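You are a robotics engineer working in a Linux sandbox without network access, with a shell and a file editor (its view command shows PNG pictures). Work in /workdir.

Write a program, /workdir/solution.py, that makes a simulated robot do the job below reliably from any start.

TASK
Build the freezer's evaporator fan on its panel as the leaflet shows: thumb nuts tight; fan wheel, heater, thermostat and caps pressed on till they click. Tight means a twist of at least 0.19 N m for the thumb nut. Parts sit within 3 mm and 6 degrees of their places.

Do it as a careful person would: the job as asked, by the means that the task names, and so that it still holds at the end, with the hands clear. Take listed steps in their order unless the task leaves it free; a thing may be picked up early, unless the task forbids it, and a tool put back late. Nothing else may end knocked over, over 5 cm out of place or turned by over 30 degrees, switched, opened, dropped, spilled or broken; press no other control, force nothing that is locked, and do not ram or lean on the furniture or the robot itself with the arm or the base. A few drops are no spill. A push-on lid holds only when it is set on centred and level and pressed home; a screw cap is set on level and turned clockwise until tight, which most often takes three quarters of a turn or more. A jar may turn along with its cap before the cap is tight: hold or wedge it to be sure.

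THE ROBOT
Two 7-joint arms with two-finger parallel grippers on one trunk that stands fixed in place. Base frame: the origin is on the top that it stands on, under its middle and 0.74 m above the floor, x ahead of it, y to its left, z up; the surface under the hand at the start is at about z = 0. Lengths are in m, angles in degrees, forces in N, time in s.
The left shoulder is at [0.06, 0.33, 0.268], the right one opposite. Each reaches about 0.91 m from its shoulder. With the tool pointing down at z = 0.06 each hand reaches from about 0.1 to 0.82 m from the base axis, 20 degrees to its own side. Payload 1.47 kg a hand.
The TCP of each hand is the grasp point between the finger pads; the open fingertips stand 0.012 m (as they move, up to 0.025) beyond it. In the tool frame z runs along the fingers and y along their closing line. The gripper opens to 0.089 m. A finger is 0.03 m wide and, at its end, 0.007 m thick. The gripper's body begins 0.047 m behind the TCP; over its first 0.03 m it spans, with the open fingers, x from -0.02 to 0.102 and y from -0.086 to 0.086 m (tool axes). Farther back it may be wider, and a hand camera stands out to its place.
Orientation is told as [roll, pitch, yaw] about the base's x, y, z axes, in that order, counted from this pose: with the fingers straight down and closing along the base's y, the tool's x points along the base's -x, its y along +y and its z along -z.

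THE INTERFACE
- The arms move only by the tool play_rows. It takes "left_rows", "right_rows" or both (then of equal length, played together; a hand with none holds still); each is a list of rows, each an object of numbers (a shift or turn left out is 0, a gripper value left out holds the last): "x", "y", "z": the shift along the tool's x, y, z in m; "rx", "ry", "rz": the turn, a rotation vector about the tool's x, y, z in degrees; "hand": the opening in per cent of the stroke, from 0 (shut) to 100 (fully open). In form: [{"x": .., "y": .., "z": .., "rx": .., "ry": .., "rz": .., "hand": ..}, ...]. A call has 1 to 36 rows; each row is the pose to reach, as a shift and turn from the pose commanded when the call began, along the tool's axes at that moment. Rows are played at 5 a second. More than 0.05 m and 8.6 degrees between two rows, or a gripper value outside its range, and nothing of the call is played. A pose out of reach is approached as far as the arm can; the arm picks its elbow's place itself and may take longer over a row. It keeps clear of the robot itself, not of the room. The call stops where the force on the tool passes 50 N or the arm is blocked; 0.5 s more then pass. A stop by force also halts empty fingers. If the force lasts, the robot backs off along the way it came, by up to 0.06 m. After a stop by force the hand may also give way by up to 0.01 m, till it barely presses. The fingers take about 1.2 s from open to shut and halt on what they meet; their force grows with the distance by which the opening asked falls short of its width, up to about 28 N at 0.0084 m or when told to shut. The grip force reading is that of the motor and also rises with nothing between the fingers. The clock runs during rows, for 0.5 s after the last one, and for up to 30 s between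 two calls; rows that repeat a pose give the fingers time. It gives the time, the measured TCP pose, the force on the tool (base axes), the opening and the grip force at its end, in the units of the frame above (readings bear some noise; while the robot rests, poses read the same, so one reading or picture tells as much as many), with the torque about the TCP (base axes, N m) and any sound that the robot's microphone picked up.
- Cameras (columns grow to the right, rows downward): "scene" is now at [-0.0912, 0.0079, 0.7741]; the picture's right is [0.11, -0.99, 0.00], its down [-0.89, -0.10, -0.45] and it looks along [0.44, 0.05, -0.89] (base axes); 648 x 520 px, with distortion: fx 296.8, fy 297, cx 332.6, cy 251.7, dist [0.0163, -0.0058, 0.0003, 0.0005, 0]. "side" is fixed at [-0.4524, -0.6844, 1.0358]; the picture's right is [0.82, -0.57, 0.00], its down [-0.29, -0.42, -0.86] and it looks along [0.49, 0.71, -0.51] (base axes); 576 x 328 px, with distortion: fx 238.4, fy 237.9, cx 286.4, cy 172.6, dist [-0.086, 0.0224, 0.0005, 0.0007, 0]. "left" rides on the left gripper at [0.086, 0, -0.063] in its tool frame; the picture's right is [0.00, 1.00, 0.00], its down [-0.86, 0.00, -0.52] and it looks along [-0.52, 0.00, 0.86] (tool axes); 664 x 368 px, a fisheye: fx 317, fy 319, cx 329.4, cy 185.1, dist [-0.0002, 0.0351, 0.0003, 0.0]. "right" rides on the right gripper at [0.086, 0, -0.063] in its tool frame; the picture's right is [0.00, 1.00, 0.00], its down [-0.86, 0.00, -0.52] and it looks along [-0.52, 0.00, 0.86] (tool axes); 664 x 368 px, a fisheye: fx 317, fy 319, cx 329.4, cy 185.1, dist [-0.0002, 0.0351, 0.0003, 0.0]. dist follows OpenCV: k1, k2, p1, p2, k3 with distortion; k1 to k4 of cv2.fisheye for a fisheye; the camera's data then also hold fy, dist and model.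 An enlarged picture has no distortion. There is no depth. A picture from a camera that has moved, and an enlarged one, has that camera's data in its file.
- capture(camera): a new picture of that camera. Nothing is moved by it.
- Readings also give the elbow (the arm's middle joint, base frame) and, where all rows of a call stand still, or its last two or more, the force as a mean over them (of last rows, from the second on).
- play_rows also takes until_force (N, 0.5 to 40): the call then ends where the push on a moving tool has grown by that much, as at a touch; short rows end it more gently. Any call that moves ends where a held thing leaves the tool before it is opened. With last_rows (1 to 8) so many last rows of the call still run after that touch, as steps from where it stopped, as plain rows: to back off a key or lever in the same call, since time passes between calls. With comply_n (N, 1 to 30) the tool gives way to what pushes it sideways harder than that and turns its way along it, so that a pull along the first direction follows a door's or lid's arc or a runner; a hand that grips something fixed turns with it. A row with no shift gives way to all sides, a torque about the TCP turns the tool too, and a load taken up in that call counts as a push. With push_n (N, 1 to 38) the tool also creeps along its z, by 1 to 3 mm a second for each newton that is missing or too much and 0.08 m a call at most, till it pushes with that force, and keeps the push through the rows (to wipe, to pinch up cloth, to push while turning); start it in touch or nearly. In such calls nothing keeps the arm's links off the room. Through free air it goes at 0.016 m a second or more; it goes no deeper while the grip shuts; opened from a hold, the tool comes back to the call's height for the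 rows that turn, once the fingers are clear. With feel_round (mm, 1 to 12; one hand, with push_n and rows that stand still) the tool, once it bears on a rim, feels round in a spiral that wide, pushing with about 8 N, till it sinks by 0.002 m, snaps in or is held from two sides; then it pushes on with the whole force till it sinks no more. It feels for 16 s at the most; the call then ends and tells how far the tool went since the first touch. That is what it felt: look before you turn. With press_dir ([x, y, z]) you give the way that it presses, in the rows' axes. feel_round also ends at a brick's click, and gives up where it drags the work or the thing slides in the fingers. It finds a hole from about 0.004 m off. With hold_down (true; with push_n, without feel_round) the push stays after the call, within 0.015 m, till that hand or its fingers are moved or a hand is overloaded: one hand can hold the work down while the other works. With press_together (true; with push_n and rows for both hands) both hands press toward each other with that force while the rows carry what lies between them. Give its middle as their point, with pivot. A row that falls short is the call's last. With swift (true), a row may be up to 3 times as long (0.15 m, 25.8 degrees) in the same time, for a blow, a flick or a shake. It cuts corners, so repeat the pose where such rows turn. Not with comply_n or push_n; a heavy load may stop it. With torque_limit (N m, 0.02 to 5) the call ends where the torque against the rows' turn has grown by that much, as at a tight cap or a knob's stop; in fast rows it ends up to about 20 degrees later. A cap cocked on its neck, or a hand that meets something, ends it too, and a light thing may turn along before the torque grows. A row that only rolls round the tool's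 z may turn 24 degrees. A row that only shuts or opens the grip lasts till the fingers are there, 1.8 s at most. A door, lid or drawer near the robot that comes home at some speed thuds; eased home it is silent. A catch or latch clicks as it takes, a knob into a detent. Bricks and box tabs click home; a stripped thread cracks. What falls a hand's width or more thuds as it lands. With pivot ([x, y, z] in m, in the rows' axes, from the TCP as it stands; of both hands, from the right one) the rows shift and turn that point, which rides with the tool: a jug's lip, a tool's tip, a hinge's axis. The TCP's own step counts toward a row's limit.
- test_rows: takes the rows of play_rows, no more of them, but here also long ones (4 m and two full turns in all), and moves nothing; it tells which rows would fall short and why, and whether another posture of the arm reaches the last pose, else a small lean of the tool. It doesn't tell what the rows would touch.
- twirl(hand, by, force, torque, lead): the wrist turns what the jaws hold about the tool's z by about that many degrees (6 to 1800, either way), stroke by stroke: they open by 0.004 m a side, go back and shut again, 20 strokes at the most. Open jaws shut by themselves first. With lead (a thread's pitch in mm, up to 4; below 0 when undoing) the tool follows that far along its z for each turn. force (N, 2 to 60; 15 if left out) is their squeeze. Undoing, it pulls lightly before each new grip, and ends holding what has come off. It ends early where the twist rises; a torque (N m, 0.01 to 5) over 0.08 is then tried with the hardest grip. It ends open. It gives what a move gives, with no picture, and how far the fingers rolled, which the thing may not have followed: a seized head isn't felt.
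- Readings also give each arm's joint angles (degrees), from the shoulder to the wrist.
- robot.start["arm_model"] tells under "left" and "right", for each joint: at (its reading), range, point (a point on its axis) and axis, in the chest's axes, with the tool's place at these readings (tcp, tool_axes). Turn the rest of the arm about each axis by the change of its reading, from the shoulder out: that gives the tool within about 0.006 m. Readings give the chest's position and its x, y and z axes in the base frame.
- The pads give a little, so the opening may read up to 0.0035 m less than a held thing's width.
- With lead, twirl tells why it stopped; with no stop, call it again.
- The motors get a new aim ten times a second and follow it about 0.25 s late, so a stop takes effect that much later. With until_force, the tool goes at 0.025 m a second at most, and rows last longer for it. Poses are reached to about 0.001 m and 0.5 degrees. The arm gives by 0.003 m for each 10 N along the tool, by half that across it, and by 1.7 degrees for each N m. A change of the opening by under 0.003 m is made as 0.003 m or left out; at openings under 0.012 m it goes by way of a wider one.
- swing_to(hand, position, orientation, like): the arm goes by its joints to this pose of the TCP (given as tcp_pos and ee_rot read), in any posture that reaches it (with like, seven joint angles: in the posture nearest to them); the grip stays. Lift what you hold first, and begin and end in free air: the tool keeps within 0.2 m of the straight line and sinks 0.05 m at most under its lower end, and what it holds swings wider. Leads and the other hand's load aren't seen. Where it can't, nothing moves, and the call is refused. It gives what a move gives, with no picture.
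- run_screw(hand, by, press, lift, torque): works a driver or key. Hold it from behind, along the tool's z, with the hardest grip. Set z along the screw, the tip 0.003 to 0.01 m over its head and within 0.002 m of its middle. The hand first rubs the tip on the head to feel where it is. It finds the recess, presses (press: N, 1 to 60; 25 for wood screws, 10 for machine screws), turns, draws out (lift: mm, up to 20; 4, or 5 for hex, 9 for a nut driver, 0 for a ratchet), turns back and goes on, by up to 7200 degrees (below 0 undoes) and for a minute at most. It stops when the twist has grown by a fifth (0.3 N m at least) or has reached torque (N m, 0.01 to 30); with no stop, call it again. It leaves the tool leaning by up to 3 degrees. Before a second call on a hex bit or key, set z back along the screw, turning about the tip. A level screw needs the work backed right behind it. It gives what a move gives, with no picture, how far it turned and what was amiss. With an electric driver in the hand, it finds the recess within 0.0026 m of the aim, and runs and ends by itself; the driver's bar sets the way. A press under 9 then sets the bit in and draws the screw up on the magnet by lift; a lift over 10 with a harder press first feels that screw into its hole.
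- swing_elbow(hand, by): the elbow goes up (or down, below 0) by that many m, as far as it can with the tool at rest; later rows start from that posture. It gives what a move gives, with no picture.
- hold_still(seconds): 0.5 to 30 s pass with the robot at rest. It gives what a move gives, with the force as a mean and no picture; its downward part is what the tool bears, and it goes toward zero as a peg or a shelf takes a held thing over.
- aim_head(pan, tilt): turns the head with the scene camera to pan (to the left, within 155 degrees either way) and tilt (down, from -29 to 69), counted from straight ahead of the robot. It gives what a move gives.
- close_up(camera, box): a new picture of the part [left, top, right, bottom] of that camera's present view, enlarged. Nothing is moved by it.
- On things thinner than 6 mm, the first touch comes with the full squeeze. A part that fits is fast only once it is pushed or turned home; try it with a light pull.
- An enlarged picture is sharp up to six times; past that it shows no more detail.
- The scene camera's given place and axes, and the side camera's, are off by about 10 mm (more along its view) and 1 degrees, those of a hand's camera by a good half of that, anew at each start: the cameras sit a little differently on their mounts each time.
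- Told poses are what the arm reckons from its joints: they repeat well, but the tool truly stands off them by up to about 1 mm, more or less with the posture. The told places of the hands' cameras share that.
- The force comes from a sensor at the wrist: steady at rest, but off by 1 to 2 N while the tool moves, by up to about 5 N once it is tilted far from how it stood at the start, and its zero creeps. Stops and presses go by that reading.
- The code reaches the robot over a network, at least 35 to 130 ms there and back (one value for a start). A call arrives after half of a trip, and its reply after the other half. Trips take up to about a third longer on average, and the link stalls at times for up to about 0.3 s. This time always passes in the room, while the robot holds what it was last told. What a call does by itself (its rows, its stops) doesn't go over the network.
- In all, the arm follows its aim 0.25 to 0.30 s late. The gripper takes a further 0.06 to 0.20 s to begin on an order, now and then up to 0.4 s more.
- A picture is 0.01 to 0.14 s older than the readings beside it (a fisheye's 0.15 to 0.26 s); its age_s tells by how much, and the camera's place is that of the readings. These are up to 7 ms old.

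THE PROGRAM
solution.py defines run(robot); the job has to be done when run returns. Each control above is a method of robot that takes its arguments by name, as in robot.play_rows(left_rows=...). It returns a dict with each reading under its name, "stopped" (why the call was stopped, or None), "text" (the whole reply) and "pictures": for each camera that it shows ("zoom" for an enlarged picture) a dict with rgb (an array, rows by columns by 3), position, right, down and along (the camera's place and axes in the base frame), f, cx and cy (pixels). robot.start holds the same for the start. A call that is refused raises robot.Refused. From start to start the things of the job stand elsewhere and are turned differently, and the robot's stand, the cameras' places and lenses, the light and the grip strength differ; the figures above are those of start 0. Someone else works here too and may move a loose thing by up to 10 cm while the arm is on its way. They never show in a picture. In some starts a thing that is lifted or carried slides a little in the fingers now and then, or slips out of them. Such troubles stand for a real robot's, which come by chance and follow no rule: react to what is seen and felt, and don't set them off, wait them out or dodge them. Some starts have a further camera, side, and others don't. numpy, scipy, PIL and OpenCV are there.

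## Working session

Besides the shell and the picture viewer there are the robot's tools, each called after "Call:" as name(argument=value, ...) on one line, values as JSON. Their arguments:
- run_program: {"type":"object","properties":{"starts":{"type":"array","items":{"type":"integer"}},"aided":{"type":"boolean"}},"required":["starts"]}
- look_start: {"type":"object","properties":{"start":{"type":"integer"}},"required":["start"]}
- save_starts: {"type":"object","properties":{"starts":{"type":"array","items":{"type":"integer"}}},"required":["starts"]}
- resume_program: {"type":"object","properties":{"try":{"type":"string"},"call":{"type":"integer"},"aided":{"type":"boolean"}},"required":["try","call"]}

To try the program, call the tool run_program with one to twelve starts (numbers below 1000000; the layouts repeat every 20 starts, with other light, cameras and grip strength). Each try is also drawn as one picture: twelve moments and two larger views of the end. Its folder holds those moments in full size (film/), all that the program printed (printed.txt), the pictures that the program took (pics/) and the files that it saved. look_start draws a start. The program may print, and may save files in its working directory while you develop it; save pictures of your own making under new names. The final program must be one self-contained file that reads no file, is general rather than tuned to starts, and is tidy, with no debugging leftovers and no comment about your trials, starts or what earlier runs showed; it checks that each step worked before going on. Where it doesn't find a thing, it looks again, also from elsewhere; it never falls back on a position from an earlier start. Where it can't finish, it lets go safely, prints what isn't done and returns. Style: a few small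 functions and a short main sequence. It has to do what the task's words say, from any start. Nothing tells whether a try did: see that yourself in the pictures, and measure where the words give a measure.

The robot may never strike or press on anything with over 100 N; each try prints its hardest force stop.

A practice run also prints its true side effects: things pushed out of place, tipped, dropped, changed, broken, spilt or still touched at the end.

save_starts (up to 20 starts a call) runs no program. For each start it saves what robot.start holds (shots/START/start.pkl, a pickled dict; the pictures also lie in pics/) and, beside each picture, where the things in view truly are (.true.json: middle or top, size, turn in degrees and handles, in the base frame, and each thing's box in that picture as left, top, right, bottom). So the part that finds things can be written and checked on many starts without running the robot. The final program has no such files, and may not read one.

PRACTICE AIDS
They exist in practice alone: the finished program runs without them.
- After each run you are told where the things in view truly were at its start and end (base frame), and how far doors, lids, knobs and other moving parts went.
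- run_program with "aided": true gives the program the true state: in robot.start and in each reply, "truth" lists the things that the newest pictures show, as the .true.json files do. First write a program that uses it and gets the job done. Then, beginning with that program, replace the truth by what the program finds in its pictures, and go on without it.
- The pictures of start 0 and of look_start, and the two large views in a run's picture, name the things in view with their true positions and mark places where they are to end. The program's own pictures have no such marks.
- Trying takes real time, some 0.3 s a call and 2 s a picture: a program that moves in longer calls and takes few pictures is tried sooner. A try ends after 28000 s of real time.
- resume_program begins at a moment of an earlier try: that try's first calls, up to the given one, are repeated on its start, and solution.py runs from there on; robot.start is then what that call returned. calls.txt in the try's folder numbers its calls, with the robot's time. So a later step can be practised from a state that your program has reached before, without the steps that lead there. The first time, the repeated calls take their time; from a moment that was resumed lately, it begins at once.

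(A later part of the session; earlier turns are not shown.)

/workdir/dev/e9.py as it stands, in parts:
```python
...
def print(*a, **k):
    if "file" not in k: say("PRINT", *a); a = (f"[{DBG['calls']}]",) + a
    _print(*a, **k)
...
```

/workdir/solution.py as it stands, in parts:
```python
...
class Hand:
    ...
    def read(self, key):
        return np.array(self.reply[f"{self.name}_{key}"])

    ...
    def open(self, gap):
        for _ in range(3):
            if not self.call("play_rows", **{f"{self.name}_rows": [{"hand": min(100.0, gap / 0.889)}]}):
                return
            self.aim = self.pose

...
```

View /workdir/viz/final_a.png

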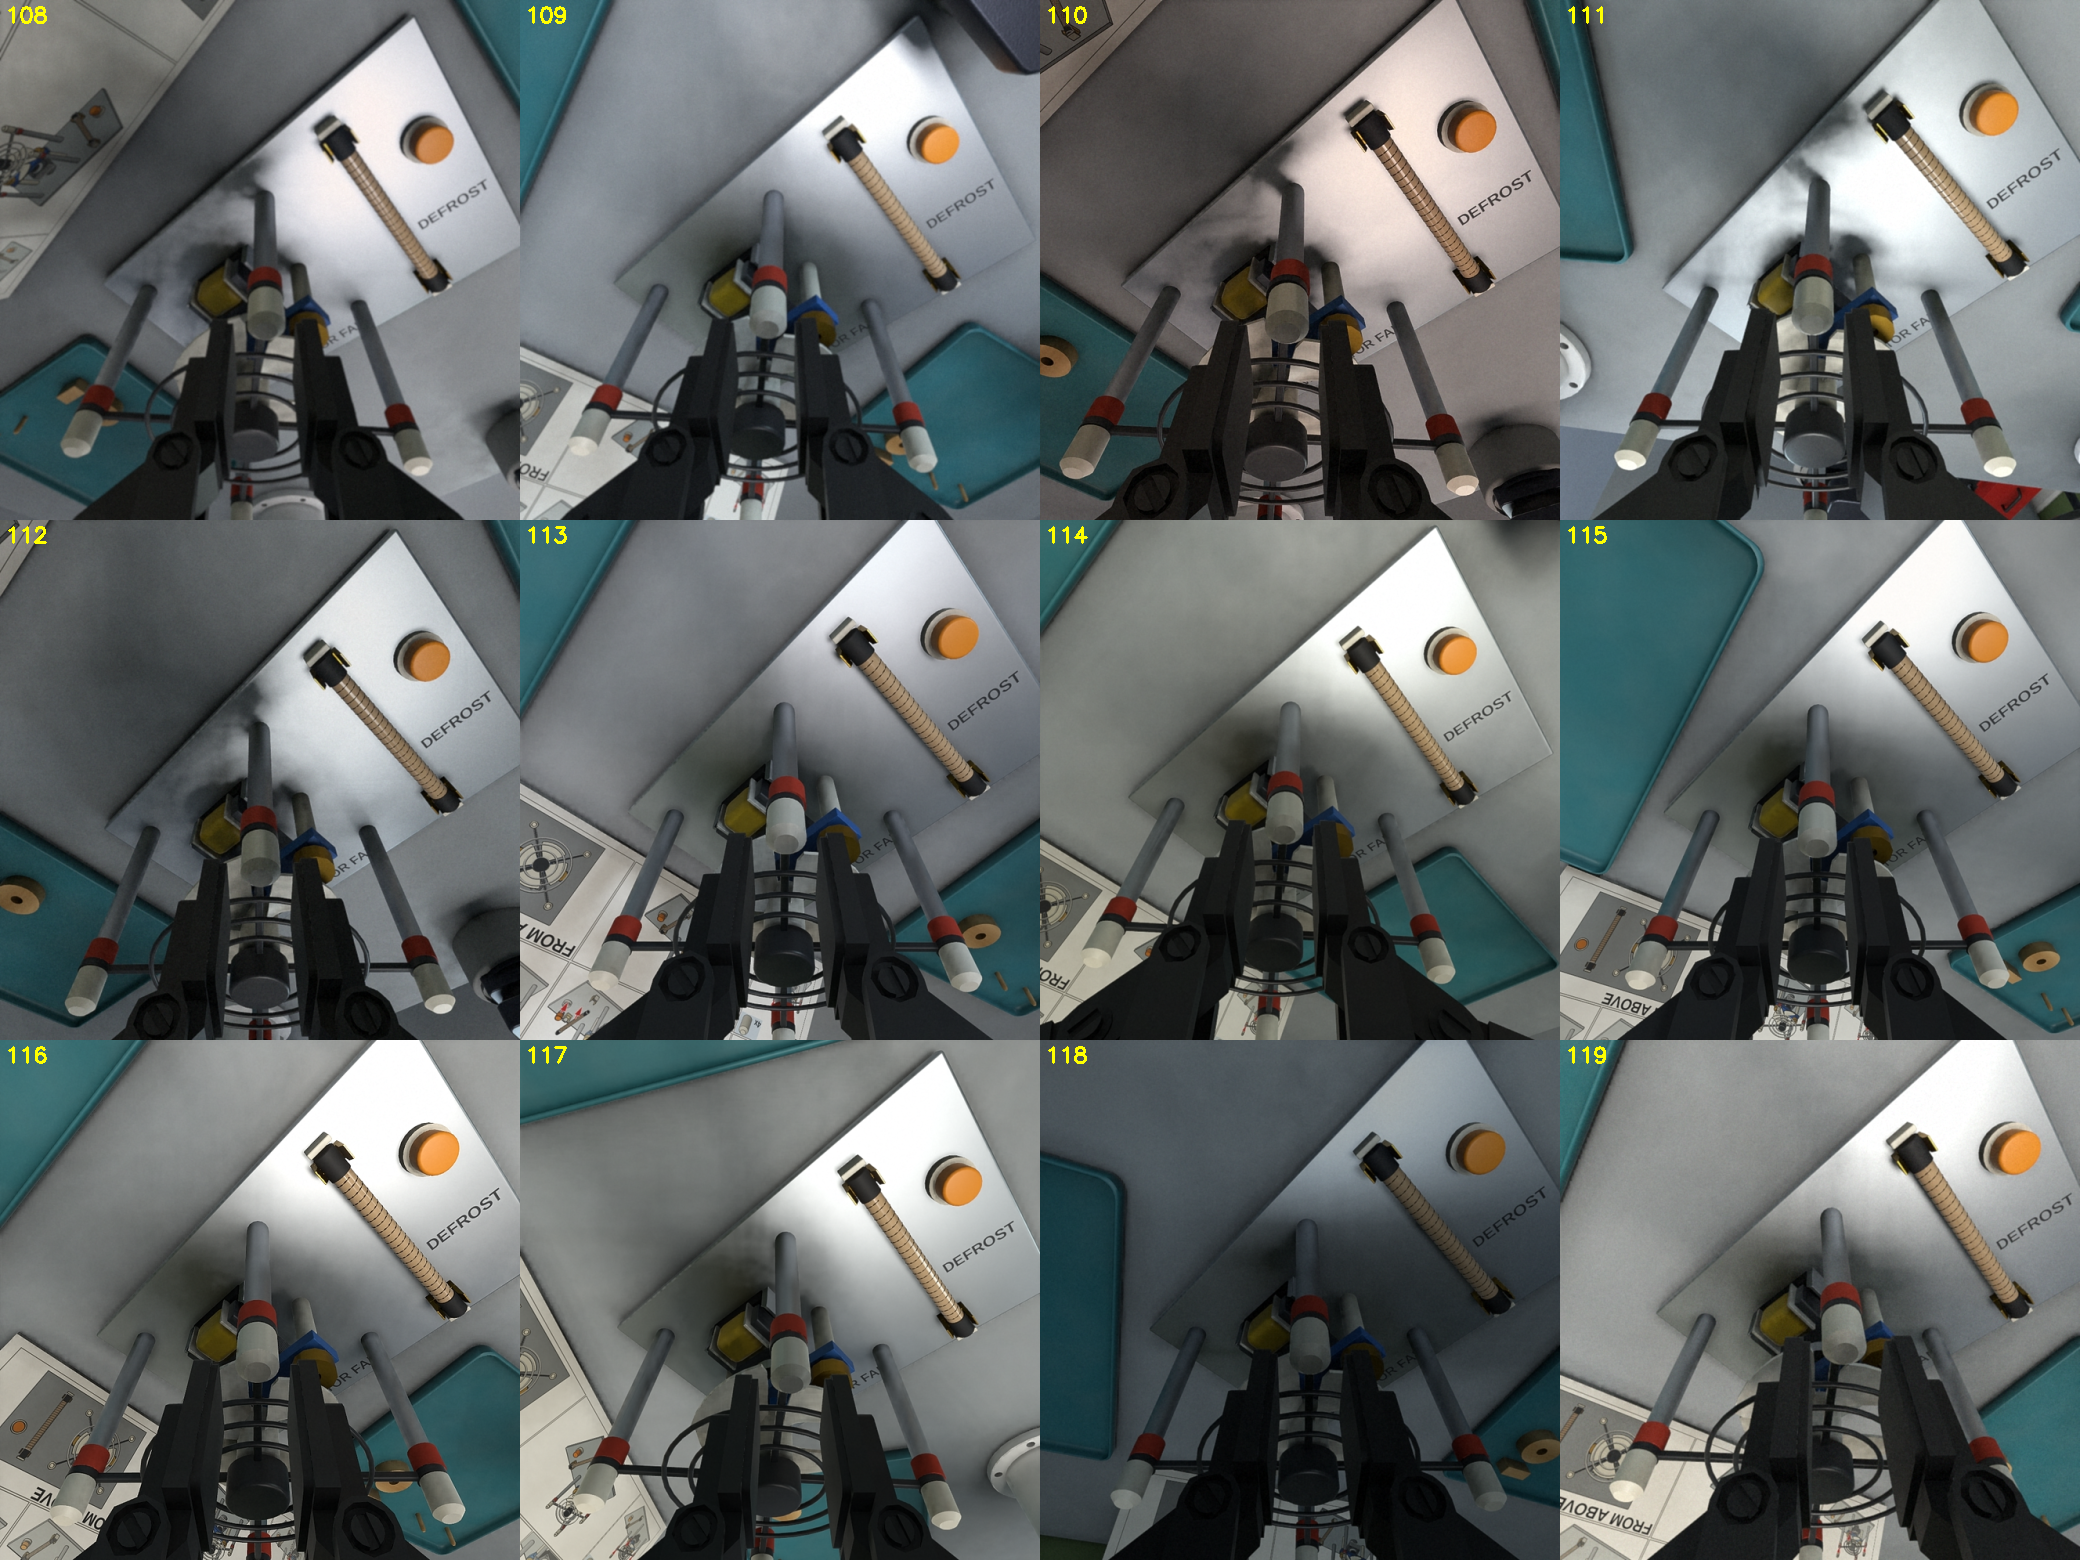

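View /workdir/runs/063_start115/film.png

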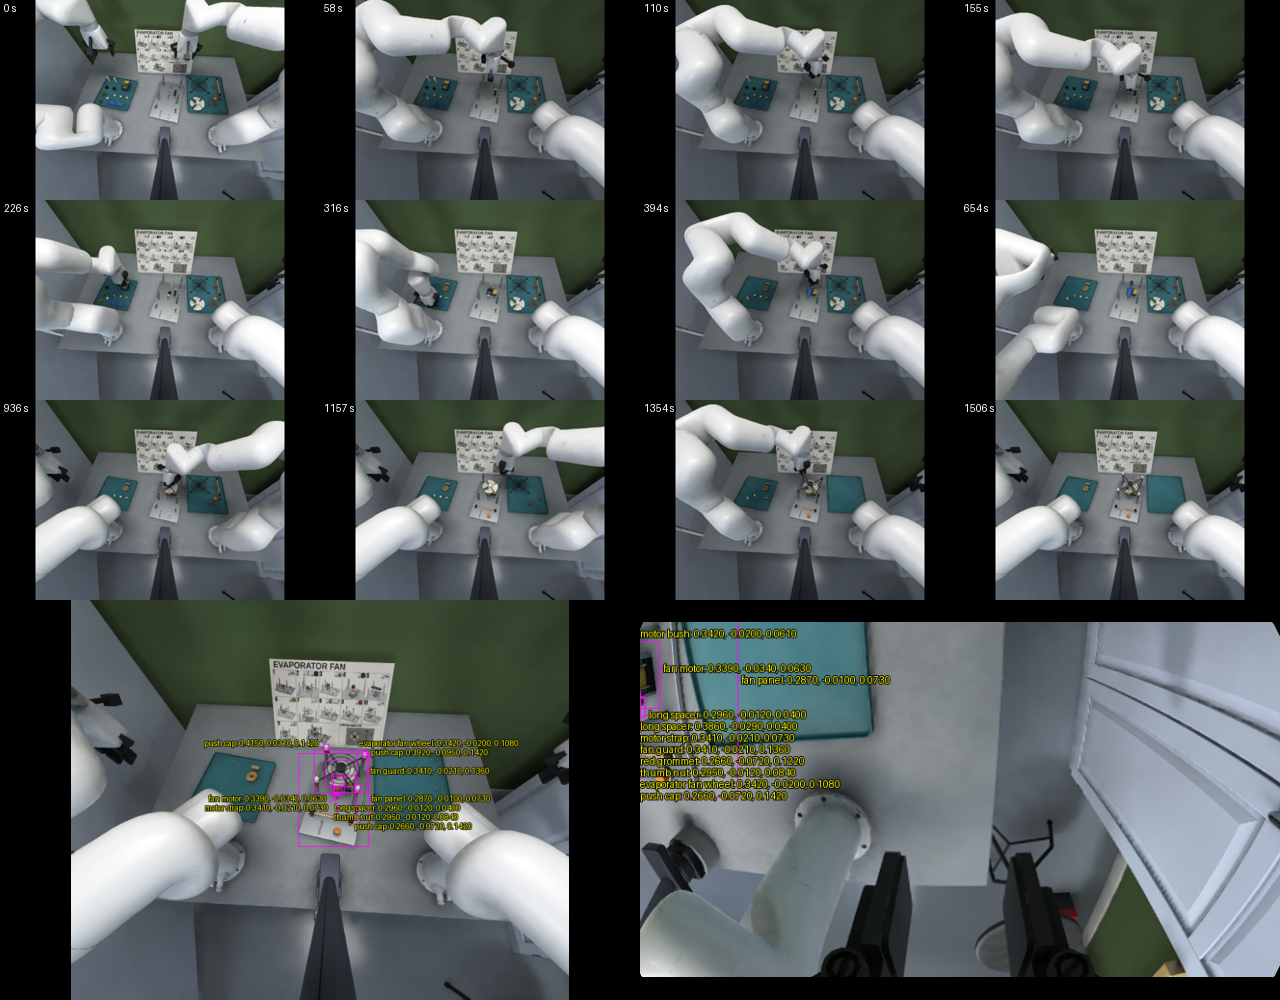

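```bash
cd /workdir && grep -n -i "twirl" runs/063_start108/calls.txt | cut -c1-330 | head -12; echo ...; grep -n -i "click" runs/063_start108/calls.txt | cut -c1-200 | head -12; echo ...; head -5 runs/063_start108/calls.txt | cut -c1-250; echo; grep -n -i -E "torque|click|TIGHT" solution.py | head -40
```

```text
247:247 438.2 s twirl
251:251 490.4 s twirl
255:255 542.8 s twirl
259:259 566.5 s twirl
263:263 581.3 s twirl
296:296 675.0 s twirl
300:300 728.3 s twirl
304:304 781.5 s twirl
308:308 797.3 s twirl
312:312 811.9 s twirl
...
...
1 3.0 s swing_to
2 9.4 s swing_to
3 9.7 s close_up
4 12.8 s swing_to
5 13.1 s close_up

483:    Step(WHEEL, upright(0, 0, 93), 108, "click"),
484:    Step(THERMOSTAT, upright(171, 30, 13), 21, "click"),
485:    Step(HEATER, upright(127, 0, 27.5), 38, "click"),
488:    *[Step(CAP, upright(*p, 133.1), 145, "click") for p in PILLARS],
601:        self.gauged, self.clicked = None, False   # the part's fit when it was gripped, and whether it has clicked since
613:        self.clicked |= "snap" in reply["text"] or "click" in reply["text"]
1032:TIGHT, HOPELESS = 350, 1500   # the crowdings from which a pose is tried only as a last resort, and not at all
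1094:    """Further grips, straight or by a corner of the fingers, that serve to get a small part out of a tight place."""
1183:        return options[arrive(hand, [goal(grip) for grip in options], obstacles(bench, thing), TIGHT if thing.refusals < 2 else HOPELESS)]
1226:    hand.part, hand.held, hand.clicked = part, inverse(hand.pose) @ thing.pose, False
1408:    """Pushes harder and harder till the part clicks."""
1410:        if not hand.clicked:
1412:    return hand.clicked
1433:        if step.hold == "click" and push_home(hand):
1481:def tighten(hand, bench, step, seat):
1483:    tight = 0
1486:        if off is None or np.hypot(*off[:2, 3]) > 4 or off[2, 3] < -3 or tight >= 2 and sits_right(off):
1489:        stopped = hand.work("twirl", hand=hand.name, by=720, force=15, torque=0.28, lead=1.5)
1490:        tight = tight + 1 if "torque" in (stopped or "") else 0
1491:    raise Trouble("a thumb nut does not get tight")
1500:    if step.hold == "click":
1508:    off = (tighten if step.hold == "thread" else measure_seated)(hand, bench, step, seat)
1509:    if step.part.rubber and not sits_right(off, 0.6) or step.hold == "click" and off is not None and not hand.clicked:
1514:    if not sits_right(off) or step.hold == "click" and not hand.clicked:
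```

```bash
cd /workdir && for k in $(seq 108 119); do cmp -s solution.py runs/063_start$k/solution.py && echo -n "$k same; "; done; echo; grep -n -E "open\(|truth|imwrite|pickle|np\.save|np\.load" solution.py; python3 -c "import ast;ast.parse(open('solution.py').read());print('parses')"
```

```text
108 same; 109 same; 110 same; 111 same; 112 same; 113 same; 114 same; 115 same; 116 same; 117 same; 118 same; 119 same; 
670:    def open(self, gap):
678:        self.open(part.width - 2.5 if part.rubber else 0)
682:        self.open(part.width + RELEASE)
1161:        hand.open(0)   # shows whether it is still there
1200:    hand.open(gap)
1404:        hand.open(0)
1497:    hand.open(8)
1503:    hand.open(step.part.width + RELEASE)
1524:    hand.open(step.part.width + OPENING)
parses
```

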